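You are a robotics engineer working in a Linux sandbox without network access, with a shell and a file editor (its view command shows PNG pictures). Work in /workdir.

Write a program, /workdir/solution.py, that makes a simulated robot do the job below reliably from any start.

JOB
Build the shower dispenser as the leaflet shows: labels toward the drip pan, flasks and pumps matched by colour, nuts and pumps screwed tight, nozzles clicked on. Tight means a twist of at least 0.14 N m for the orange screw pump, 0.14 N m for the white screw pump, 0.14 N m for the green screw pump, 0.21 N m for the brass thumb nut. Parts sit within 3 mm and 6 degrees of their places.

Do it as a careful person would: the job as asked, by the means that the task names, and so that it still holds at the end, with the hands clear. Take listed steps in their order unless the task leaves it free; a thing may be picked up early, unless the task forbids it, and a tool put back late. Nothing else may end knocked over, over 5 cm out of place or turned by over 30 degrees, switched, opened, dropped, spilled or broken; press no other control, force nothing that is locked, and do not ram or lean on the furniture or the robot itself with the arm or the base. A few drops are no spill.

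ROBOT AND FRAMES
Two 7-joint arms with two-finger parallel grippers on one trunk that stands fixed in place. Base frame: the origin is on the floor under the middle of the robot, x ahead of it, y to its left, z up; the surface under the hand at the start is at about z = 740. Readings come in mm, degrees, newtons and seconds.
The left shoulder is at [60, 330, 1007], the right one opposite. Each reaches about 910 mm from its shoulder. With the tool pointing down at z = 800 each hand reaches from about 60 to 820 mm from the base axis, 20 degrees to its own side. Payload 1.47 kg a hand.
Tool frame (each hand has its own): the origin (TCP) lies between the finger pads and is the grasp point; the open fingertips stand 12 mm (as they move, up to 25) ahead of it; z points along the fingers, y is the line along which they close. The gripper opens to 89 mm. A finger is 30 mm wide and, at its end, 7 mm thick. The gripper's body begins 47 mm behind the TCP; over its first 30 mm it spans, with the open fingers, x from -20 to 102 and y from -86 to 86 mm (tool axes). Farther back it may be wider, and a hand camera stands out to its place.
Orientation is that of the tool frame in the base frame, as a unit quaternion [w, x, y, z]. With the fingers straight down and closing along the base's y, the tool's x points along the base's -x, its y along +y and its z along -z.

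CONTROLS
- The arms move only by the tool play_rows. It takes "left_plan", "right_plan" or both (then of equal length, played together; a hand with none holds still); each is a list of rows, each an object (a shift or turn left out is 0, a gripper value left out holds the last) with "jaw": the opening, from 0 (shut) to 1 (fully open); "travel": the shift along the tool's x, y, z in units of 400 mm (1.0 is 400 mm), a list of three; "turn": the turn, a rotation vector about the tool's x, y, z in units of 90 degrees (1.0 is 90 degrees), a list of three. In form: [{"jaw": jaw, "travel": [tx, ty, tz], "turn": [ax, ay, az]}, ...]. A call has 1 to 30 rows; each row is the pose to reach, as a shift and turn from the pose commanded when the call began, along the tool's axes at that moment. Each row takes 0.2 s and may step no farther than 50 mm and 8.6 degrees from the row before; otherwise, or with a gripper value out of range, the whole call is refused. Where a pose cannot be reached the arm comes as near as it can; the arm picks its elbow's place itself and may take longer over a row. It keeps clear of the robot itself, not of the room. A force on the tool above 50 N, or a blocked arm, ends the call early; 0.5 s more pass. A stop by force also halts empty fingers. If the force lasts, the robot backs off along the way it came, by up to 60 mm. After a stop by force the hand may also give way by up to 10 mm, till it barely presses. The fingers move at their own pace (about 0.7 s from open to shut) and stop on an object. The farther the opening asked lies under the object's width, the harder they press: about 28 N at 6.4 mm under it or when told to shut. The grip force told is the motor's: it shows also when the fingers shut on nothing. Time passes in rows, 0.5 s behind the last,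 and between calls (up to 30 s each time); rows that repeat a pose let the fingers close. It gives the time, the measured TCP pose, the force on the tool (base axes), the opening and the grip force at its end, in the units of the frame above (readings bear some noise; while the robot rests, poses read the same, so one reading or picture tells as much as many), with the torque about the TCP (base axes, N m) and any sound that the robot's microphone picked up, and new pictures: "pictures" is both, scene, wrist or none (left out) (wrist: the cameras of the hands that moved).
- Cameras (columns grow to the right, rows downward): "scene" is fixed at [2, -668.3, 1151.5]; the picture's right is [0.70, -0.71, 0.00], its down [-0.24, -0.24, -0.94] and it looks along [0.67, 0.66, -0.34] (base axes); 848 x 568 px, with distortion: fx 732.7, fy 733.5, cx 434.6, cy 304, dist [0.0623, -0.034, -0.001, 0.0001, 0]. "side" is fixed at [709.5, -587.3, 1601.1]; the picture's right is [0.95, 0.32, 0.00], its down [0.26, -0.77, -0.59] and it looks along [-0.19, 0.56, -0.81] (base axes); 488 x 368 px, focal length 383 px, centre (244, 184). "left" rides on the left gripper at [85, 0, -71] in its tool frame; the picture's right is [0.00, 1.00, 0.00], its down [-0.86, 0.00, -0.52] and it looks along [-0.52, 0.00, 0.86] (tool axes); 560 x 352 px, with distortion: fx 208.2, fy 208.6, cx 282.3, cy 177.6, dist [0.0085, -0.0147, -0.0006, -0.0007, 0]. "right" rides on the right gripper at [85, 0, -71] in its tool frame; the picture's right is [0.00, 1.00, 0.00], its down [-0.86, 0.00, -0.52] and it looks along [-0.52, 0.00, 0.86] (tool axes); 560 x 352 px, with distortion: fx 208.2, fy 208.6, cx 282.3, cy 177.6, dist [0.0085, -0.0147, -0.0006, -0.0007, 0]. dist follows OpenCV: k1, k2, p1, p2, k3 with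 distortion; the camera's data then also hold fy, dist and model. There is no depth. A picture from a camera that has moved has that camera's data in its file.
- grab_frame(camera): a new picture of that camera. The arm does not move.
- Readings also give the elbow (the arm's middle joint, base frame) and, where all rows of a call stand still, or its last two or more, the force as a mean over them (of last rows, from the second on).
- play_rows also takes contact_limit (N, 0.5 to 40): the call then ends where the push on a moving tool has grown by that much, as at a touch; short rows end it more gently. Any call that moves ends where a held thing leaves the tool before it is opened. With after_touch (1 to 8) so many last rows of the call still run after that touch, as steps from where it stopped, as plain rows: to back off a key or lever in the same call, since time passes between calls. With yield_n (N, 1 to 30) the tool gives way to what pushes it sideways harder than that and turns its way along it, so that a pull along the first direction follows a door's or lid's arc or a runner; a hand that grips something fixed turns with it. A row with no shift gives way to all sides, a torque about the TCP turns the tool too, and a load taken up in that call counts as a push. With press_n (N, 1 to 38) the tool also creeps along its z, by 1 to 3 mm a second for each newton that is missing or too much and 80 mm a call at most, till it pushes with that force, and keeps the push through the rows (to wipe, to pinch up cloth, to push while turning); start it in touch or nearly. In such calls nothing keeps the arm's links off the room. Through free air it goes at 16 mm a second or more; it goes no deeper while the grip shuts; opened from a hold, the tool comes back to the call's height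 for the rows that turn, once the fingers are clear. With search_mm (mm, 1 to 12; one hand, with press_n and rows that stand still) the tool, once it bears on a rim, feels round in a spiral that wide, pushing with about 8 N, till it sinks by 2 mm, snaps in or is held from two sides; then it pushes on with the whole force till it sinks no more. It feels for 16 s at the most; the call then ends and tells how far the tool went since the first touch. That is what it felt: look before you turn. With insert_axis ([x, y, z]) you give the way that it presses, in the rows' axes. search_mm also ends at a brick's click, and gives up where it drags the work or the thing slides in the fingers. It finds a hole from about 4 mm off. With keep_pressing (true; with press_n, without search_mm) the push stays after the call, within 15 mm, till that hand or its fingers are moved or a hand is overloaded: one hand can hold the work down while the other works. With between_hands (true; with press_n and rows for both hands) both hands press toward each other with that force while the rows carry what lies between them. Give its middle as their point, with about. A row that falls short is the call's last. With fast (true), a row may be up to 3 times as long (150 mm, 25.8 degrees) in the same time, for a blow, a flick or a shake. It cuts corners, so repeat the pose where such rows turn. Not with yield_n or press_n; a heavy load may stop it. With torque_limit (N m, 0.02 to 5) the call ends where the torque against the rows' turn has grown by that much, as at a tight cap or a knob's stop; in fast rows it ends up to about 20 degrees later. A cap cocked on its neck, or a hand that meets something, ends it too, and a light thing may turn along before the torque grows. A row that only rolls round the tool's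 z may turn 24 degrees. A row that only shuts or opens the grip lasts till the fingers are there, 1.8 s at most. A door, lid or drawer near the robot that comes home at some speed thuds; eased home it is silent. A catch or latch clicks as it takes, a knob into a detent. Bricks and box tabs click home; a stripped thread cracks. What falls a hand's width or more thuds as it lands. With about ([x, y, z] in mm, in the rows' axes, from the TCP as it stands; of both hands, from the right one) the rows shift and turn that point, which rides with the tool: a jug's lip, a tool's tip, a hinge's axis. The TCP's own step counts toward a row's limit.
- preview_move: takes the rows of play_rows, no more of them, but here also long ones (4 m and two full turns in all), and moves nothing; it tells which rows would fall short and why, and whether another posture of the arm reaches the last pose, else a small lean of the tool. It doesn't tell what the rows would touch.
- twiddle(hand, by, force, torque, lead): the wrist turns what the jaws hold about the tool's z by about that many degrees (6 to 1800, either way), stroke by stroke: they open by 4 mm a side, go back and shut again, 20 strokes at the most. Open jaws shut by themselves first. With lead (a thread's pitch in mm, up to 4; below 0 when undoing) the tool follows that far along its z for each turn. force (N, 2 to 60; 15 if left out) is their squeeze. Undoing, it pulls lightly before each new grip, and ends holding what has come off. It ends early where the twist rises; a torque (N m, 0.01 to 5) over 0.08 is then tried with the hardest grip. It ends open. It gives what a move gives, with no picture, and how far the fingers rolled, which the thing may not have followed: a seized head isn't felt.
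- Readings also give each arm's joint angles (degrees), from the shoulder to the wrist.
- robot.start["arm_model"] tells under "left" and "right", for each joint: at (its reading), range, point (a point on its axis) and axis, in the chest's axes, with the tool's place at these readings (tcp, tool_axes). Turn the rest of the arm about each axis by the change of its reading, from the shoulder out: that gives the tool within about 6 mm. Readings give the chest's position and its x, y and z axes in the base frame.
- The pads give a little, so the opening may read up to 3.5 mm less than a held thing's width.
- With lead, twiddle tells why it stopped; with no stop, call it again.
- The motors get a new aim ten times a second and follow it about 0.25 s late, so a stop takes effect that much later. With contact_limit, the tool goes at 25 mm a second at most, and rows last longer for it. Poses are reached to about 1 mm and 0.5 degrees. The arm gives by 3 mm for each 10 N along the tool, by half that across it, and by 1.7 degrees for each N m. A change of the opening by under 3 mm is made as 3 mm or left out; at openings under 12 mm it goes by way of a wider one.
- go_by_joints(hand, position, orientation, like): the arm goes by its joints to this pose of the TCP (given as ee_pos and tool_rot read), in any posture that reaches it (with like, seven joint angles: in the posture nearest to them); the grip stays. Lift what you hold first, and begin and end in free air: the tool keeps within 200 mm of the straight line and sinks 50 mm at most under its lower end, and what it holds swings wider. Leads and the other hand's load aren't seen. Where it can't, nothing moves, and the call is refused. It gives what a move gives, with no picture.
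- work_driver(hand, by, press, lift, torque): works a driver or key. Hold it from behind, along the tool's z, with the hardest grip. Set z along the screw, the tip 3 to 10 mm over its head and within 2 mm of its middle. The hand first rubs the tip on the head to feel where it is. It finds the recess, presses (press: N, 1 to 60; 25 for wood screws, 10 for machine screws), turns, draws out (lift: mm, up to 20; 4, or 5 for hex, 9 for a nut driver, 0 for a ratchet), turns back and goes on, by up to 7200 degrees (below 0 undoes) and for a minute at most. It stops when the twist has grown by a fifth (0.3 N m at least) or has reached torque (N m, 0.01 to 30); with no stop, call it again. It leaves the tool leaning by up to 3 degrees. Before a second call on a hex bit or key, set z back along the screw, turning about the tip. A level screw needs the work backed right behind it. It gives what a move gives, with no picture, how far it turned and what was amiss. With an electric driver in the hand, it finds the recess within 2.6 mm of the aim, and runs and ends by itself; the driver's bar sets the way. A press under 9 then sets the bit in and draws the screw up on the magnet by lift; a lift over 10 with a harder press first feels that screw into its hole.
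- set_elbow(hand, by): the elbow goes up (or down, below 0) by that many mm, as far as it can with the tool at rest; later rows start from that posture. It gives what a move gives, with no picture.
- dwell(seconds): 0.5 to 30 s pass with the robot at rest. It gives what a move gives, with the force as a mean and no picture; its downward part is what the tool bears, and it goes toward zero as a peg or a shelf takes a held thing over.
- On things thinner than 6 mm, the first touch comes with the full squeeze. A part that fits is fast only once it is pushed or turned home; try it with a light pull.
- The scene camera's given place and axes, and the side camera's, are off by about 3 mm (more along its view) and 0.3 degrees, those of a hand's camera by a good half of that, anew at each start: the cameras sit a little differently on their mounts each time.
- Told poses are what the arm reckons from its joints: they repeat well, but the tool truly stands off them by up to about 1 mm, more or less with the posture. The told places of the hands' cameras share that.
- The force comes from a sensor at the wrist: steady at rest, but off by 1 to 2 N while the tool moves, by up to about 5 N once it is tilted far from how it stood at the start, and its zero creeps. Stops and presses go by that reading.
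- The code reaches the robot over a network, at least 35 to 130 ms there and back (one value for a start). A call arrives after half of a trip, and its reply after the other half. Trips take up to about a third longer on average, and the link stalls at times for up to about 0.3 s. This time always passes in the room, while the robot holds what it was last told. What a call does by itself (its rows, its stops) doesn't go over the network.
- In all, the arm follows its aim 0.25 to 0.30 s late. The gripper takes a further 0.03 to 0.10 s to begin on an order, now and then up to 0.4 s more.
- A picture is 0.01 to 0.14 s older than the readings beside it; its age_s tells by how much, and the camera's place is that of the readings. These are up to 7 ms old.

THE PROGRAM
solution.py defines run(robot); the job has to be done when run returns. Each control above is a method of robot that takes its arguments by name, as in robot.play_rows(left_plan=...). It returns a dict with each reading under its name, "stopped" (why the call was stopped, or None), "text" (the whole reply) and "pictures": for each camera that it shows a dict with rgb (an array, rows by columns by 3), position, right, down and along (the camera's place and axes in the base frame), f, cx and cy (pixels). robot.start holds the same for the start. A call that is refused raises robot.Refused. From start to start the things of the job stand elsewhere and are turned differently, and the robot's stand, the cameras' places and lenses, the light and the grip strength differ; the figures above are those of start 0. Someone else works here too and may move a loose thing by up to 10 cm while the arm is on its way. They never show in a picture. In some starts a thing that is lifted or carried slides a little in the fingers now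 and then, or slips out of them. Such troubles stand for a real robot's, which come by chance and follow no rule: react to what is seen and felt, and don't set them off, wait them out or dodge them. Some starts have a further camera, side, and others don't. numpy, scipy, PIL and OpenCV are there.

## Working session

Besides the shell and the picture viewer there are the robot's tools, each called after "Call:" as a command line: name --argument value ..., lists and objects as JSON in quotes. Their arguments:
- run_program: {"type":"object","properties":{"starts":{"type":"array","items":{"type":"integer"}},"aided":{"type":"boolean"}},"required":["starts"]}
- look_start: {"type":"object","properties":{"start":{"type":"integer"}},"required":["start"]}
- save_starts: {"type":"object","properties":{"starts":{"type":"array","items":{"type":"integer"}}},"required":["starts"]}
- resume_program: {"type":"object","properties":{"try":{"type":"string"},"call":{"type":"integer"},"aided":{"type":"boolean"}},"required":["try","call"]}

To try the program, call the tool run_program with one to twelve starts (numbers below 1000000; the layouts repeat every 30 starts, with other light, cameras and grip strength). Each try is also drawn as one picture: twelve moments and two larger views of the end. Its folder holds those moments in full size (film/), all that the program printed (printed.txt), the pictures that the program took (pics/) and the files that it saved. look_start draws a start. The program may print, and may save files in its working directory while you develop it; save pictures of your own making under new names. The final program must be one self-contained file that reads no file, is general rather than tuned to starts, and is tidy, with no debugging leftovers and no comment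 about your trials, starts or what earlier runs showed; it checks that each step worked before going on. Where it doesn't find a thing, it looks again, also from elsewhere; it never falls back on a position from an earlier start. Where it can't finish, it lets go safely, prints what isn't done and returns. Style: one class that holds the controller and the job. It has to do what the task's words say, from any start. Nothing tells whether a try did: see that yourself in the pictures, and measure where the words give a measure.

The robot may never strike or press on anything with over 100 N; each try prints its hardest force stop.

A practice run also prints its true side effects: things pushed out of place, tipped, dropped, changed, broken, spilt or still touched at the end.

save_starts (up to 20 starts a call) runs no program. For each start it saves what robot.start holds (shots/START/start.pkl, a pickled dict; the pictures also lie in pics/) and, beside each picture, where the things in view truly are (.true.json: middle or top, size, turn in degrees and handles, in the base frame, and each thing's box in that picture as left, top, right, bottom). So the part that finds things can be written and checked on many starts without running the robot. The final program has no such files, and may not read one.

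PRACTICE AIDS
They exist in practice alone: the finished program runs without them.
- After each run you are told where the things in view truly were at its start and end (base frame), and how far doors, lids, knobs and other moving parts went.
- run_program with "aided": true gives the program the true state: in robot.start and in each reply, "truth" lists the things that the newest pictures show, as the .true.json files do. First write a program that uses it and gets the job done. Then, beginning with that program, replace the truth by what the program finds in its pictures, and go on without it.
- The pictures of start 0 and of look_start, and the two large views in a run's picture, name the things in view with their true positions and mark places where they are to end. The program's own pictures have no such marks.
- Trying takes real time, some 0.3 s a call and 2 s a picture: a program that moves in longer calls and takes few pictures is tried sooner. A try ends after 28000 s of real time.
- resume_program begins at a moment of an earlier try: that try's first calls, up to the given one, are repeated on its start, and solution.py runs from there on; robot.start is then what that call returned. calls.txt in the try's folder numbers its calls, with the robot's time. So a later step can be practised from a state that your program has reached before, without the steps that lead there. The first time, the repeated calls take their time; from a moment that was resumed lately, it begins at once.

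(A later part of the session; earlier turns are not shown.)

```bash
cd /workdir && sed -n 760,1045p dev/job.py
```

```text
            part.pose, stands = spot, part.pose
            onward = self.plans(part, goal, pitches, also)
            part.pose = stands
            if onward and (plan := self.choose(self.plans(part, spot))):
                note("aside", show(spot))  # dev
                self.pick(plan)
                self.put_down(plan.goal)
                return True
        return False

    def shove(self, plan):
        """Pushes a part along with the shut fingers."""
        start, end = plan.part.pose @ plan.grasp, plan.goal @ plan.grasp
        note("shove", show(plan.part.pose), "by", (end - start)[:3, 3], "from", show(start), round(180 - tilt_of(start)))  # dev
        self.travel(at_level(start, plan.level), 0)
        self.mishaps.append(start)
        plan.part.lost = True
        self.go(start, contact_limit=6)
        self.move(end, contact_limit=7)
        plan.part.pose = self.tool() @ inverse(plan.grasp)
        self.go(pose(*5 * unit((start - end)[:3, 3])) @ raised(self.tool(), 1))

    def lay_down(self, part):
        """Puts a part on the bare table, upright if the grip allows it; one that can't be gripped is pushed."""
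        if plan := self.choose(self.plans_to_lay(part)):
            note("lay", show(plan.goal), round(tilt_of(plan.goal)), "tilts", round(180 - tilt_of(part.pose @ plan.grasp)), round(180 - tilt_of(plan.goal @ plan.grasp)))  # dev
            self.pick(plan)
            self.put_down(plan.goal)
        elif plan := self.choose(self.plans_to_push(part)):
            self.shove(plan)
        else:
            part.lost = True
            raise RuntimeError(f"{part.name} is out of reach")
        part.lost = True
        self.find(part)

    def recover(self):
        """Puts back what is still held, finds what is lost and stands up what has fallen."""
        if part := self.held:
            self.go(raised(self.aim[self.hand], 10))
            self.put_down(part.origin)
            part.lost = True
        for part in [part for part in self.parts if part.lost]:
            self.sighted_by, last_seen = None, middle_of(part)
            views = self.find(part)
            self.check_around([last_seen, middle_of(part)], views)
        for part in self.parts:
            if part.lost:
                self.find(part)
        for part in self.parts:
            if part.seat is None and part.kind != "pump" and tilt_of(part.pose) > 1:
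                self.lay_down(part)
                if tilt_of(part.pose) > 1:
                    raise RuntimeError(f"{part.name} does not stand yet")

    # ---- fitting

    def lower(self, goal, entry, force):
        """Lowers the held part, slowly where it meets the rim, and gives the height that is left."""
        tool = goal @ self.held.grasp
        slowly = [raised(tool, height) for height in np.arange(entry + 2, max(entry - 8, -3), -1.0)]
        if self.move(raised(tool, entry + 3), rest=1, contact_limit=force + 2) and self.play(slowly, contact_limit=force):
            self.move(raised(tool, -3), stride=20, contact_limit=7)
        self.mind_slide()
        left = step_of(inverse(goal) @ self.held.pose)
        note(" lower", np.round(left, 1), self.now[self.hand + "_wrist_force"])  # dev
        return left[2]

    def back_off(self, goal, entry):
        self.go(at_level(self.aim[self.hand], (goal @ self.held.grasp)[2, 3] + entry + 3), stride=10)

    def insert(self, goal, entry):
        """Lowers the held part into its seat; where it lands on the rim, lifts it and tries beside."""
        for x, y, yaw in PECKS:
            if self.lower(goal @ pose(x, y, 0, yaw), entry, 3.5) < min(entry / 2, 10):
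                return
            self.back_off(goal, entry)
        raise RuntimeError(f"{self.held.name} does not go in")

    def start_on(self, goal, entry):
        """Starts a nut, pump or nozzle on its stud: feels the rim beside it, then where it sinks deeper."""
        heights = {}
        for probe in PROBES:
            if (height := self.lower(goal @ pose(*probe), entry, 8)) < entry + 3:
                heights[probe] = height
                rim, deepest = max(heights.values()), min(heights, key=heights.get)
                if rim - heights[deepest] > 1.5:
                    if deepest != probe:
                        self.back_off(goal, entry)
                        height = self.lower(goal @ pose(*deepest), entry, 8)
                    if rim - height > 4.5 or rim - self.push(goal) > 3.8:
                        return
                    del heights[deepest]
            self.back_off(goal, entry)
        raise RuntimeError(f"{self.held.name} does not go on")

    def push(self, goal):
        """Pushes the held part firmly down and gives the height that is left."""
        self.play([self.aim[self.hand]] * 8, press_n=16, insert_axis=(-self.tool()[2, :3]).tolist())
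        self.move(self.tool())
        self.mind_slide()
        note(" push", round(step_of(inverse(goal) @ self.held.pose)[2], 1))  # dev
        return step_of(inverse(goal) @ self.held.pose)[2]

    def place(self, plan):
        """Brings a part to its seat, or onto the stud on which it is to be fastened."""
        part, grip = plan.part, GRIPS[plan.part.kind]
        seat = inverse(self.base.pose) @ plan.goal
        if self.sighted_by != self.hand:
            self.inspect()
        self.pick(plan)
        goal = self.base.pose @ seat
        if not self.hover(goal):
            raise RuntimeError(f"{part.name} has shifted in the fingers")
        if 0 < (q := fit(Record(**vars(self.base)), [part.last_view], self.known()[1:], on_table(self.base, 2))) < 0.2:
            raise RuntimeError("the base has been moved")
        note(" basecheck", round(q, 2))  # dev
        if grip.rest:
            self.start_on(goal, grip.entry)
        else:
            drop = overhang(grip, plan.grasp)
            self.insert(raised(goal, drop), grip.entry - drop)
        part.seat = raised(seat, grip.rest)
        self.let_go()
        part.pose = self.base.pose @ part.seat

    def tighten(self, part, seat):
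        """Screws a nut or pump down until the twist has twice risen to its torque."""
        thread, grip = THREADS[part.kind], GRIPS[part.kind]
        plan = self.choose(self.plans(part, part.pose, [0]))
        if not plan:
            raise RuntimeError(f"{part.name} is out of reach")
        self.approach(plan)
        centre = part.pose[:2, 3]
        floor = (self.base.pose @ seat @ plan.grasp)[2, 3]
        tight = 0
        for _ in range(thread.calls):
            self.now = self.robot.twiddle(hand=self.hand, by=120 if tight else 720, force=28 if tight else 15,
                                          lead=thread.lead, torque=thread.torque)
            tight += "torque asked for" in (self.now["stopped"] or "")
            tool = self.aim[self.hand] = self.tool()
            note(" screw", self.now.get("fingers rolled"), tight, np.round(tool[:3, 3] - [*centre, floor], 1), self.now["stopped"] if not tight else "", self.now.get("heard"))  # dev
            self.move(tool_pose(*centre, max(tool[2, 3], floor), heading(tool)), grip.width + 10)
            if tight == 2:
                break
        self.go(raised(self.aim[self.hand], 45))
        if tight < 2:
            raise RuntimeError(f"{part.name} does not get tight")

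    def press(self, point, force, yaws=ANY_YAW):
        """Presses with the shut fingertips down to a point on the dispenser; tells whether it got home."""
        tools = [self.base.pose @ tool_pose(*point, yaw) @ pose(z=-fingertip(0)) for yaw in yaws]
        _, hand, tool = min(((effort_of(hand, tool, 0, NOTHING, self.top() + 50) + (hand != self.hand), hand, tool)
                             for hand in SIDES for tool in tools), key=lambda option: option[0])
        self.switch(hand)
        self.travel(raised(tool, 30), 0)
        self.move(raised(tool, 9), stride=10, contact_limit=5)
        self.play([raised(tool, height) for height in np.linspace(7, -GIVE * force - 8, 24)], contact_limit=force)
        left, snapped = self.tool()[2, 3] - tool[2, 3], "snap" in str(self.now.get("heard"))
        note(" press", force, round(left, 1), snapped, self.now[hand + "_wrist_force"], bool(self.now["stopped"]))  # dev
        self.go(raised(tool, 45))
        return snapped or abs(left) < 3.2

    def fasten(self, part, seat):
        """Whatever a part needs once it has been let go."""
        x, y, z = seat[:3, 3]
        if part.kind in THREADS:
            self.tighten(part, seat)
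        elif part.kind == "nozzle":
            if not any(self.press((x, y, z + 18), force) for force in (30, 38)):
                raise RuntimeError("the nozzle does not click on")
        elif part.kind == "yoke":
            for _ in range(3):
                if all([self.press((x, side * FLASK_PITCH / 2, z + 6), 10, (90, 270)) for side in (-1, 1)]):
                    break

    def sits(self, part, views):
        """Whether the views show a part in its place, and a flask with its label toward the pan."""
        place = part.pose = self.base.pose @ part.seat
        seen = self.sees(part, views, np.diag([1.2, 1.2, 2, 1, 1, 1.5 * (GRIPS[part.kind].period > 15)]))
        off, part.pose = abs(step_of(inverse(place) @ part.pose)), place
        if part.kind == "flask": note(" label", round(label_marks(part, views, self.known())[0] * 100, 1))  # dev
        return (seen and (off < [3, 3, 4.2, 3.5, 3.5, 5]).all()
                and (part.kind != "flask" or label_marks(part, views, self.known())[0] > PRINTED))

    def confirm(self, part):
        """Checks from several sides that a part sits in its place."""
        self.grip(OPEN)
        if not self.sits(part, [self.look()] + self.inspect()) and not self.sits(part, self.look_around(part)):
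            part.lost = True
            raise RuntimeError(f"{part.name} does not sit in its place")

    # ---- the steps

    def free_yoke(self):
        """Sets the yoke aside if the flasks, once in, would bar the hand's way to it."""
        yoke, goal = self.loose("yoke")[0], self.base.pose @ pose(FLASK_X, 0, PLATE + SLEEVE_TOP)
        coming = [new_part(kind, colour, self.base.pose @ seat)
                  for kind, colour, seat in self.steps() if kind in ("flask", "sleeve")]
        if not yoke.tried and not any(plan.effort < 8 for plan in self.plans(yoke, goal, also=coming)):
            self.set_aside(yoke, goal, also=coming)

    def bring(self, kind, colour, seat):
        """Takes the handiest part of a kind to the seat, by way of the table if need be."""
        if kind == "flask" and len(self.loose(kind)) == 3:
            self.free_yoke()
        pitches, parts = [0] if kind == "nut" else PITCHES, self.loose(kind, colour)
        for _ in range(2):
            goal = self.base.pose @ seat
            plans = sum((self.plans(part, goal, pitches) if tilt_of(part.pose) < 20 else self.plans_to_turn(part, goal)
                         for part in parts), [])
            if plan := self.choose(sorted(plans, key=lambda found: found.effort)):
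                self.place(plan)
                return plan.part
            if kind == "pump" or not self.set_aside(parts[0], goal, pitches):
                break
        self.lay_down(parts[0])
        raise RuntimeError(f"{parts[0].name} had to be moved first")

    def install(self, kind, colour, seat):
        self.recover()
        part = self.seated(kind, seat) or self.bring(kind, colour, seat)
        self.fasten(part, seat)
        part.seat = at_level(part.seat, seat[2, 3])
        self.confirm(part)

    def review(self):
        """Looks once more at the parts that later work could have knocked, and puts them right."""
        views = self.inspect()
        for kind, colour, seat in self.steps():
            part = self.seated(kind, seat)
            if kind in ("pan", "grid", "nozzle") and not (part and self.sits(part, views)):
                note("REVIEW", kind)  # dev
                self.install(kind, colour, seat)

    def withdraw(self):
        """Puts down what is still held and takes the hand clear of the work."""
        if self.held:
            self.put_down(self.held.origin)
        self.park()

    def persist(self, action, *details):
        """Tries an action again and again and tells whether it has worked."""
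        for _ in range(ATTEMPTS):
            try:
                action(*details)
                return True
            except (RuntimeError, ValueError, self.robot.Refused) as setback:
                if not isinstance(setback, RuntimeError): note(traceback.format_exc())  # dev
                print(f"Setback: {setback}.")
        return False

    def steps(self):
        yoke_level = PLATE + SLEEVE_TOP
        yield "pan", "blue", pose(PAN_X, 0, PLATE)
        yield "grid", "steel", pose(PAN_X, 0, PLATE + 3.6)
        for colour, y in self.pockets.items():
            yield "flask", colour, pose(FLASK_X, y, PLATE)
        for y in (POST_Y, -POST_Y):
            yield "sleeve", "black", pose(FLASK_X, y, PLATE)
        yield "yoke", "steel", pose(FLASK_X, 0, yoke_level)
        for y in (POST_Y, -POST_Y):
            yield "nut", "brass", pose(FLASK_X, y, yoke_level + 6)
        for colour, y in self.pockets.items():
            yield "pump", colour, pose(FLASK_X, y, yoke_level + 9)
        for y in POCKETS:
            yield "nozzle", "black", pose(FLASK_X, y, yoke_level + 33)

    def build(self):
        if self.persist(self.survey):
            undone = list(self.steps())
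            while undone and self.persist(self.install, *undone[0]):
                del undone[0]
            if undone:
                print("Not done: fitting", ", ".join(f"a {colour} {kind}" for kind, colour, _ in undone))
            elif self.persist(self.review):
                print("The dispenser is built.")
            else:
                print("Not done: the pan, the grid or a nozzle is out of place.")
        else:
            print("Not done: nothing is built, as the parts were not all found.")
        self.persist(self.withdraw)


def run(robot):
    Builder(robot).build()
```

```bash
cd /workdir && cat dev/vis.py
```

```text
"""Builds the shower dispenser in the order of its leaflet.

The parts are found with the hand cameras: first by colour, then exactly by laying the edges
of their known shapes onto the pictures. Each part is looked at again before it is gripped,
in the hand, and in its place. Lengths are in mm, angles in degrees, poses are 4 x 4 matrices.
"""
import functools
import itertools
from types import SimpleNamespace as Record

import cv2
import numpy as np
from scipy import ndimage, spatial
from scipy.spatial.transform import Rotation

# ---------------------------------------------------------------------------------- poses

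UP = np.array([0.0, 0.0, 1.0])


def pose(x=0.0, y=0.0, z=0.0, yaw=0.0):
    return twist([x, y, z, 0, 0, yaw])


def twist(step):
    """The pose made of a shift and a rotation vector."""
    result = np.eye(4)
    result[:3, :3] = Rotation.from_rotvec(step[3:], degrees=True).as_matrix()
    result[:3, 3] = step[:3]
    return result


def step_of(frame):
    return np.r_[frame[:3, 3], Rotation.from_matrix(frame[:3, :3]).as_rotvec(degrees=True)]


def inverse(frame):
    return np.linalg.inv(frame)


def carry(frame, points):
    return np.asarray(points, float) @ frame[:3, :3].T + frame[:3, 3]


def unit(vectors):
    return vectors / (np.linalg.norm(vectors, axis=-1, keepdims=True) + 1e-12)


def wrap(angle, period=360):
    return (angle + period / 2) % period - period / 2


def yaw_of(frame):
    return np.degrees(np.arctan2(frame[1, 0], frame[0, 0]))


def tilt_of(frame):
    return np.degrees(np.arccos(np.clip(frame[2, 2], -1, 1)))


# --------------------------------------------------------------------------------- shapes
# A shape is a list of upright blocks and rods in the part's frame, whose origin is the middle
# of its foot. On the built dispenser x points from the drip pan to the flasks. Colours are
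# given as ratios to the colour of the table.

COLOURS = {
    "black": (0.27, 0.29, 0.33), "steel": (1.1, 1.2, 1.42), "white": (1.05, 1.13, 1.27),
    "blue": (0.3, 0.5, 1.0), "orange": (1.0, 0.58, 0.25), "green": (0.33, 0.66, 0.5),
    "brass": (1.0, 0.82, 0.25), "wood": (0.85, 0.68, 0.55), "hole": (0.16, 0.16, 0.16),
}
MIRRORED = 0.65  # upright faces of steel show the table, darkened by this much
ROUND, MIDDLE, HALF, COLOUR, BEVEL = 0, slice(1, 4), slice(4, 7), slice(7, 10), 10
PLATE, FLASK_X, FLASK_PITCH, PAN_X, POST_Y = 12.0, 28.0, 68.0, -34.1, 122.0
SHOULDER, NECK_TOP, SLEEVE_TOP, POST_TOP, TUBE = 105.3, 127.0, 106.0, 138.0, 71.5
POCKETS = (FLASK_PITCH, 0, -FLASK_PITCH)


def block(x, y, low, high, depth, width, colour, bevel=0.0):
    return [(0, x, y, (low + high) / 2, depth / 2, width / 2, (high - low) / 2,
             *np.log(COLOURS[colour]), bevel)]


def rod(x, y, low, high, diameter, colour, bevel=0.0):
    return [(1, *block(x, y, low, high, diameter, diameter, colour, bevel)[0][1:])]


def spots(x, ys, height, diameter, colour="hole"):
    return sum((rod(x, y, height, height + 0.05, diameter, colour) for y in ys), [])


def walls(x, y, high, depth, width, wall, colour="black", low=PLATE):
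    return sum((block(x + side * (depth + wall) / 2, y, low, high, wall, width + 2 * wall, colour)
                + block(x, y + side * (width + wall) / 2, low, high, depth, wall, colour)
                for side in (-1, 1)), [])


def shape_of(kind, colour):
    posts = (-POST_Y, POST_Y)
    return np.array({
        "base": block(-0.8, 0, 0, PLATE, 125, 280, "steel", 1) + walls(PAN_X, 0, 17, 44, 172, 2.6)
        + sum((walls(FLASK_X, y, 25.4, 46, 46, 3.4) for y in POCKETS), [])
        + sum((rod(FLASK_X, y, PLATE, POST_TOP, 8.2, "steel") for y in posts), []),
        "pan": block(0, 0, 0, 3.6, 42, 170, "blue", 1.5) + walls(0, 0, 19.5, 37, 165, 2.3, "blue", 3.6),
        "grid": block(0, 0, 12.7, 14.7, 33, 161, "steel") + block(0, 0, 14.7, 30, 5.8, 23, "steel")
        + block(14.5, 0, 0, 12.7, 1.5, 156, "steel") + block(-14.5, 0, 0, 12.7, 1.5, 156, "steel")
        + spots(0, (-68, -48, -28, 28, 48, 68), 14.7, 9.2),
        "flask": block(0, 0, 0, SHOULDER, 44, 44, colour, 4.5)
        + rod(0, 0, SHOULDER, NECK_TOP, 23.4, colour) + spots(0, [0], NECK_TOP, 17.4),
        "sleeve": rod(0, 0, 0, SLEEVE_TOP, 22, "black"),
        "yoke": block(0, 0, 0, 6, 38, 272, "steel") + spots(0, POCKETS, 6, 26) + spots(0, posts, 6, 8.8),
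        "nut": rod(0, 0, 0, 20, 28, "brass", 1) + spots(0, [0], -0.05, 9),
        "pump": rod(0, 0, 0, 18, 32.3, colour, 2.5) + rod(0, 0, 18, 24.5, 14.6, "black")
        + rod(0, 0, 24.5, 34.5, 8, "white") + rod(0, 0, -TUBE, 0, 5, "white"),
        "nozzle": rod(0, 0, 0, 18, 22.2, "black") + block(-25, 0, 11.5, 17, 30, 7.4, "black", 1),
        "rack": block(0, 0, 0, 4, 76, 190, "wood") + block(0, 0, 73, 81.3, 50, 190, "wood")
        + block(0, 89, 4, 73, 50, 12, "wood") + block(0, -89, 4, 73, 50, 12, "wood"),
        "leaflet": block(0, 0, 0, 330, 10, 436, "white"),
        "trestle": block(0, 0, 0, 4, 14, 180, "wood")
        + block(0, 95, 0, 16, 50, 12, "wood") + block(0, -95, 0, 16, 50, 12, "wood"),
    }[kind], float)


def new_part(kind, colour, place):
    name = f"the {colour} {kind}" if kind in ("flask", "pump") else f"the {kind}"
    return Record(kind=kind, colour=colour, name=name, shape=shape_of(kind, colour), pose=place,
                  seat=None, lost=False, tried=[], not_at=[])


def has_colour(shape, colour):
    return (shape[:, COLOUR] == np.log(COLOURS[colour])).all(1)


def corners_of(shape):
    return shape[:, None, MIDDLE] + shape[:, None, HALF] * list(itertools.product((-1, 1), repeat=3))


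def middle_of(part):
    return carry(part.pose, part.shape[0, MIDDLE])


def surface(thing, spacing=6):
    """Points all over a thing's surface, in the base frame."""
    found = []
    for solid in thing.shape:
        grid = np.stack(np.meshgrid(*[np.linspace(-1, 1, 2 + int(2 * half / spacing)) for half in solid[HALF]]), -1)
        grid = grid[abs(grid).max(-1) == 1]
        if solid[ROUND]:
            grid[:, :2] = unit(grid[:, :2]) * abs(grid[:, :2]).max(1, keepdims=True)
        found.append(solid[MIDDLE] + grid * solid[HALF])
    return carry(thing.pose, np.vstack(found))


def fingertip(opening):
    """How far the fingertips stand ahead of the TCP: the fingers swing on 55 mm links."""
    return np.sqrt(55 ** 2 - (opening / 2 - 9) ** 2) - 30.0


@functools.lru_cache(64)
def gripper_shape(opening):
    """The fingers, then the body, the box on its back, the camera and the wrist."""
    tip, pad = fingertip(opening), opening / 2
    inner, outer = min(pad + 8, 20), pad + 42
    fingers = [(0, pad + 3.5, tip - 39, tip, 30, 7, "black"),
               (0, pad + 9.5, tip - 39, tip - 7, 17, 7, "black"),
               (0, pad + 11, tip - 52, tip - 39, 37, 16, "black"),
               (0, (inner + outer) / 2, -95, tip - 47, 37, outer - inner, "black")]
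    solids = [block(x, side * y, *rest) for x, y, *rest in fingers for side in (-1, 1)]
    solids += [block(0, 0, -71, -47, 48, 102, "white"), block(0, 0, -160, -71, 74, 104, "white"),
               block(-47, 0, -115, -73, 24, 38, "black"), block(70, 0, -115, -63, 66, 30, "black"),
               rod(0, 0, -215, -160, 96, "white"), rod(0, 0, -300, -215, 170, "white")]
    return np.array(sum(solids, []))


# ------------------------------------------------------------------------------- pictures

MOUNT = np.array([[0, -0.8556, -0.5176, 85], [1, 0, 0, 0], [0, -0.5176, 0.8556, -71], [0, 0, 0, 1]])
TONES = np.array([[0.2, 0.2, 0.2], [0.7, 0, -0.7], [-0.41, 0.82, -0.41]])
SAMPLE = 0.25  # pixels between the samples across an edge


def project(view, points):
    """Pixels of points given in the camera's frame."""
    lens = view.lens
    k1, k2, p1, p2, k3 = lens.get("dist", np.zeros(5))
    x, y = (np.clip(points[..., i] / np.maximum(points[..., 2], 1), -1.8, 1.8) for i in (0, 1))
    r = x * x + y * y
    scale = 1 + r * (k1 + r * (k2 + r * k3))
    u = lens["f"] * (x * scale + 2 * p1 * x * y + p2 * (r + 2 * x * x)) + lens["cx"]
    v = lens.get("fy", lens["f"]) * (y * scale + p1 * (r + 2 * y * y) + 2 * p2 * x * y) + lens["cy"]
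    return np.stack([u, v], -1) - 0.5


def in_picture(view, points, border=3):
    pixels = project(view, points)
    size = np.array(view.image.shape[1::-1])
    return (points[..., 2] > 25) & ((pixels > border) & (pixels < size - 1 - border)).all(-1)


def pick_pixels(image, pixels, smooth=cv2.INTER_LINEAR):
    return cv2.remap(image, pixels.astype(np.float32), None, smooth, borderMode=cv2.BORDER_REPLICATE)


def cast(things, eye, rays):
    """Depth, colour and (thing, solid) number of what rays from the eye meet first."""
    depth, colour = np.full(len(rays), 1e9), np.zeros((len(rays), 3))
    owner = np.full((len(rays), 2), -1)
    for number, thing in enumerate(things):
        shape, local = thing.shape, inverse(thing.pose)
        start, half = carry(local, eye) - shape[:, MIDDLE], shape[:, HALF]
        way = rays @ local[:3, :3].T + 1e-9
        along = -way @ start.T
        near = np.flatnonzero(((start ** 2).sum(1) - along ** 2 < (half ** 2).sum(1)).any(1))
        if not len(near):
            continue
        way = way[near, None]
        walls_at = np.sort([(-half - start) / way, (half - start) / way], axis=0)
        a, b = (way[..., :2] ** 2).sum(-1), (way[..., :2] * start[:, :2]).sum(-1)
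        root = np.sqrt(np.maximum(b * b - a * ((start[:, :2] ** 2).sum(-1) - half[:, 0] ** 2), 0))
        is_rod = shape[:, ROUND] > 0
        enter = np.maximum(walls_at[0, ..., 2], np.where(is_rod, (-b - root) / a, walls_at[0, ..., :2].max(-1)))
        leave = np.minimum(walls_at[1, ..., 2], np.where(is_rod, (-b + root) / a, walls_at[1, ..., :2].min(-1)))
        hits = np.where((enter < leave) & (enter > 0), enter, np.inf)
        first = hits.min(1) < depth[near]
        solid, near = hits.argmin(1)[first], near[first]
        depth[near], colour[near] = hits.min(1)[first], shape[solid, COLOUR]
        owner[near, 0], owner[near, 1] = number, solid
        steep = abs(thing.pose[2, walls_at[0, first, solid].argmax(-1)]) < 0.6
        colour[near[steep & has_colour(shape[solid], "steel")]] = np.log(MIRRORED)
    return depth, colour, owner


def edge_points(shape, eye, spacing):
    """Solid number, place (in half sizes) and direction of points along a shape's edges."""
    found = []
    for number, solid in enumerate(shape):
        half, lines = solid[HALF], []
        if solid[ROUND]:
            angle = np.linspace(0, 2 * np.pi, max(12, int(2 * np.pi * half[0] / spacing)), endpoint=False)
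            cos, sin, zero = np.cos(angle), np.sin(angle), 0 * angle
            for level in (-1, 1) if half[2] > 0.5 else (1,):
                found.append(np.c_[zero + number, cos, sin, zero + level, -sin, cos, zero])
            x, y = eye[:2] - solid[1:3]
            if np.hypot(x, y) > 1.05 * half[0]:
                rims = np.arctan2(y, x) + np.array([-1, 1]) * np.arccos(half[0] / np.hypot(x, y))
                lines = [(2, (np.cos(rim), np.sin(rim), 0)) for rim in rims]
        else:
            lines = [(axis, np.insert(corner, axis, 0))
                     for axis in range(3) for corner in itertools.product((-1, 1), repeat=2)]
        for axis, middle in lines:
            count = int(2 * (half[axis] - solid[BEVEL]) / spacing)
            line = np.tile(np.r_[number, middle, np.eye(3)[axis]], (count, 1))
            line[:, 1 + axis] = ((2 * np.arange(count) + 1 - count) * spacing / 2) / half[axis]
            found.append(line)
    found = np.vstack(found)
    return found[:, 0].astype(int), found[:, 1:4], found[:, 4:]


def scenery(view, part, others):
    """The part, and after it all that may hide it in the view."""
    hand = Record(shape=gripper_shape(view.opening), pose=view.tool)
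    return [part, hand] + [other for other in others if other is not part]


def trace(view, part, others, span):
    """Looks for the part's visible edges within span pixels of where its pose puts them.

    For each edge point it gives the strength of the edges found across it, where the strongest
    lies, and by how many pixels the point moves for a shift or turn of the part.
    """
    camera = view.tool @ view.mount
    local = inverse(camera) @ part.pose
    eye = inverse(local)[:3, 3]
    spacing = np.clip(np.linalg.norm(eye - part.shape[0, MIDDLE]) / 80, 1.2, 5)
    number, place, tangent = edge_points(part.shape, eye, spacing)
    solid = part.shape[number]
    point = solid[:, MIDDLE] + place * solid[:, HALF]
    outward, ray = place * (1 - abs(tangent)), unit(point - eye)
    outward[solid[:, ROUND] > 0] = place[solid[:, ROUND] > 0]
    normal = np.cross(ray, tangent)
    keep = in_picture(view, carry(local, point)) & (np.linalg.norm(normal, axis=1) > 0.25)
    normal = unit(normal) * np.sign((normal * outward).sum(1, keepdims=True) + 1e-9)

    # An edge counts where the model shows one clear change of colour, away from the fingers.
    things = scenery(view, part, others)
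    rays = unit(ray + np.array([-0.001, 0.001, -0.011, 0.011])[:, None, None] * normal)
    depth, colour, owner = (found.reshape(4, len(ray), -1) for found in
                            cast(things, camera[:3, 3], rays.reshape(-1, 3) @ part.pose[:3, :3].T))
    change = (colour[1] - colour[0]) @ TONES.T
    keep &= (owner[0, :, 0] == 0) & (owner[0, :, 1] == number) & (depth[1, :, 0] > depth[0, :, 0] - 4)
    keep &= (np.linalg.norm(change, axis=1) > 0.05) & (abs(colour[:2] - colour[2:]).sum((0, 2)) < 0.01)
    keep &= owner[3, :, 0] != 1
    if not keep.any():
        return None
    bevel = solid[:, [BEVEL]] * ((solid[:, [ROUND]] == 0) | (tangent[:, 2:] == 0))
    point += bevel * (normal - outward) * ((normal * outward).min(1, keepdims=True) > -0.05)
    point, tangent, normal, change = point[keep], tangent[keep], normal[keep], change[keep]

    pixel = project(view, carry(local, point))
    moves = np.stack([project(view, carry(local, point + 0.1 * axis)) - pixel for axis in np.eye(3)], -1) * 10
    across = unit(np.einsum("nij,nj->ni", moves, tangent)[:, ::-1] * [-1, 1])
    slope = np.einsum("ni,nij->nj", across, moves)
    side = np.sign((slope * normal).sum(1, keepdims=True))
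    across, slope = across * side, slope * side

    offsets = np.arange(-span - 1, span + 1.01, SAMPLE)
    profile = pick_pixels(view.image, pixel[:, None] + offsets[:, None] * across[:, None], cv2.INTER_CUBIC)
    tones = np.log(profile.clip(0) + 8) @ TONES.T
    rise = np.linalg.norm(profile[:, 8:] - profile[:, :-8], axis=-1)
    likeness = (unit(tones[:, 8:] - tones[:, :-8]) * unit(change)[:, None]).sum(-1).clip(0)
    before, here, after = rise[:, :-2], rise[:, 1:-1], rise[:, 2:]
    strength = (here * likeness[:, 1:-1]) * ((here > before) & (here >= after))
    offset = offsets[5:-5] + SAMPLE * (0.5 * (before - after) / np.minimum(before - 2 * here + after, -1e-6))
    best = np.arange(len(point)), (strength * (1 - 0.5 * (offsets[5:-5] / span) ** 2)).argmax(1)
    strength = strength ** 2 / (strength ** 2 + 14 ** 2)
    return Record(strength=strength, offset=offset[best].clip(-span, span), weight=strength[best],
                  lever=np.c_[slope, np.radians(np.cross(point, slope))], pixel=pixel)


def sweep(strength, lever):
    """The step, within two units of each freedom, that brings the most edge points onto edges."""
    chance = np.random.default_rng(0)
    best, rows = np.zeros(lever.shape[1]), np.arange(len(lever))
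    for size, blur in ((2.0, 1.6), (0.7, 1.0), (0.25, 0.6)):
        gain = ndimage.gaussian_filter1d(strength, blur / SAMPLE, axis=1, mode="constant") * blur / SAMPLE * 2.5
        gain = np.pad(gain.clip(0, 1), ((0, 0), (1, 1)))
        steps = best + size * chance.uniform(-1, 1, (1500, len(best))) * (np.arange(1500) > 0)[:, None]
        column = np.rint(steps @ lever.T / SAMPLE + (gain.shape[1] - 1) / 2).astype(int)
        score = gain[rows, column.clip(0, gain.shape[1] - 1)].mean(1) - 0.003 * (steps ** 2).sum(1)
        best = steps[score.argmax()]
    return best


def settle(lever, offset, weight, taken, slack):
    """A robust least squares step; the steps taken so far are pulled gently back to zero."""
    step = np.zeros(len(taken))
    for _ in range(8):
        trust = weight / (1 + ((offset - lever @ step) / slack) ** 2) ** 2
        step = np.linalg.solve(lever.T @ (lever * trust[:, None]) + np.eye(len(taken)),
                               lever.T @ (trust * offset) - taken)
    return step


def gather(traces, name):
    return np.concatenate([getattr(found, name) for found in traces])


def fit(part, views, others, freedoms):
    """Moves the part's pose onto its edges in the views and tells how well it fits, 0 to 1.

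    Each row of freedoms is a shift and turn in the part's frame, as large as is likely.
    """
    freedoms = np.atleast_2d(freedoms).astype(float)
    freedoms = freedoms[abs(freedoms).sum(1) > 0]
    start, taken, span = part.pose, np.zeros(len(freedoms)), 2
    for stage in ("size", "sweep", 3, 2, 1.5):
        traces = [found for view in views if (found := trace(view, part, others, span))]
        if sum(len(found.offset) for found in traces) < 12:
            part.pose = start
            return 0.0
        lever, offset, weight = gather(traces, "lever") @ freedoms.T, gather(traces, "offset"), gather(traces, "weight")
        if stage == "size":
            span = int(np.clip(2 * np.percentile(np.linalg.norm(lever, axis=1), 80) + 2, 3, 30))
            continue
        if stage == "sweep":
            thin = slice(None, None, 1 + len(lever) // 500)
            step, span = sweep(gather(traces, "strength")[thin], lever[thin]), 3
        else:
            step, span = settle(lever, offset, weight, taken, stage / 2), 2
        taken += step
        part.pose = start @ twist(taken @ freedoms)
    return float(np.mean(weight * (abs(offset - lever @ step) < 0.9)))


def calibrate(views, base, others):
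    """Where one hand's camera truly sits, from its views of the base."""
    loose, base_loose = np.diag([3, 3, 3, 0.25, 0.25, 0.25]), np.diag([3, 3, 0.05, 0.02, 0.02, 1])
    taken, start, to_camera = np.zeros(12), base.pose, pose(*MOUNT[:3, 3])
    for span in (7, 5, 3, 2, 1.5):
        rows = []
        for view in views:
            if found := trace(view, base, others, span):
                frame = inverse(base.pose) @ view.tool @ to_camera
                slope = found.lever[:, :3]
                turn = found.lever[:, 3:] - np.radians(np.cross(frame[:3, 3], slope))
                found.lever = np.c_[-np.c_[slope @ frame[:3, :3], turn @ frame[:3, :3]] @ loose,
                                    found.lever @ base_loose]
                rows.append(found)
        taken += settle(gather(rows, "lever"), gather(rows, "offset"), gather(rows, "weight"), taken, span / 2)
        base.pose = start @ twist(taken[6:] @ base_loose)
        mount = to_camera @ twist(taken[:6] @ loose) @ inverse(to_camera) @ MOUNT
        for view in views:
            view.mount, view.layers = mount, {}
    return mount


def edge_field(view, blur):
    """Each pixel's edge direction, as a vector of the doubled angle that is short where there is none."""
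    x, y = (cv2.Sobel(np.log(view.image.clip(0) + 20), -1, *order) / 8 for order in ((1, 0), (0, 1)))
    field = np.dstack([(x * x - y * y).sum(-1), (2 * x * y).sum(-1)]) / ((x * x + y * y).sum(-1)[..., None] + 0.05 ** 2)
    return cv2.GaussianBlur(field, (0, 0), blur)


def slide_between(first, second, shape, held):
    """How a held shape has slid or turned between the pads from one view to another.

    Gives the motion in the tool's frame, or None if the shape is not to be found again.
    """
    lens, pads = first.lens, fingertip(first.opening) - 8
    v, u = np.nonzero(cv2.Canny(np.uint8(first.image.clip(0, 255)), 20, 40)[:-22])
    rays = unit(np.c_[(u + 0.5 - lens["cx"]) / lens["f"], (v + 0.5 - lens["cy"]) / lens["f"], np.ones(len(u))])
    grown = shape.copy()
    grown[:, HALF] += 0.6
    things = [Record(shape=grown, pose=held), Record(shape=gripper_shape(first.opening - 3), pose=np.eye(4))]
    depth, _, owner = cast(things, first.mount[:3, 3], rays @ first.mount[:3, :3].T)
    points = (rays * depth[:, None])[owner[:, 0] == 0]
    if len(points) < 20:
        return None
    points = points[::1 + len(points) // 500]
    edges = pick_pixels(edge_field(first, 0.3), project(first, points)[None])[0]
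    x, y, z = (carry(first.mount, points) - pads * UP).T

    def matches(steps, field):
        along, down, turn = steps.T[..., None]
        cos, sin = np.cos(np.radians(turn)), np.sin(np.radians(turn))
        moved = np.dstack([cos * x + sin * z + along, y + 0 * turn, cos * z - sin * x + down + pads])
        found = pick_pixels(field, project(second, carry(inverse(second.mount), moved)))
        return (found * edges).sum((1, 2)) / (edges ** 2).sum()

    chance, downward = np.random.default_rng(0), unit(-second.tool[2, [0, 2, 1]] * [1, 1, 0])
    steps = chance.normal(size=(8000, 3)) * [2, 1.5, 4] + chance.uniform(-4, 22, (8000, 1)).clip(0) * downward
    for size, blur in ((1.0, 2.0), (0.4, 1.0), (0.15, 0.5)):
        field = edge_field(second, blur)
        aside = steps - (steps @ downward).clip(0)[:, None] * downward
        best = steps[np.argsort(matches(steps, field) - 0.04 * np.log1p(aside ** 2 @ [0.4, 0.2, 0.1]))[-20:]]
        steps = np.vstack([best, (best + size * chance.normal(size=(50, 20, 3))).reshape(-1, 3)])
    moved, still = matches(np.array([best[-1], [0, 0, 0]]), field)
    note(" slide", best[-1].round(1), f"{moved:.2f} {still:.2f}")  # dev
    if moved < 0.2:
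        return None
    along, down, turn = best[-1] * (moved > still + 0.08)
    return twist([along, 0, down + pads, 0, turn, 0]) @ pose(z=-pads)
```

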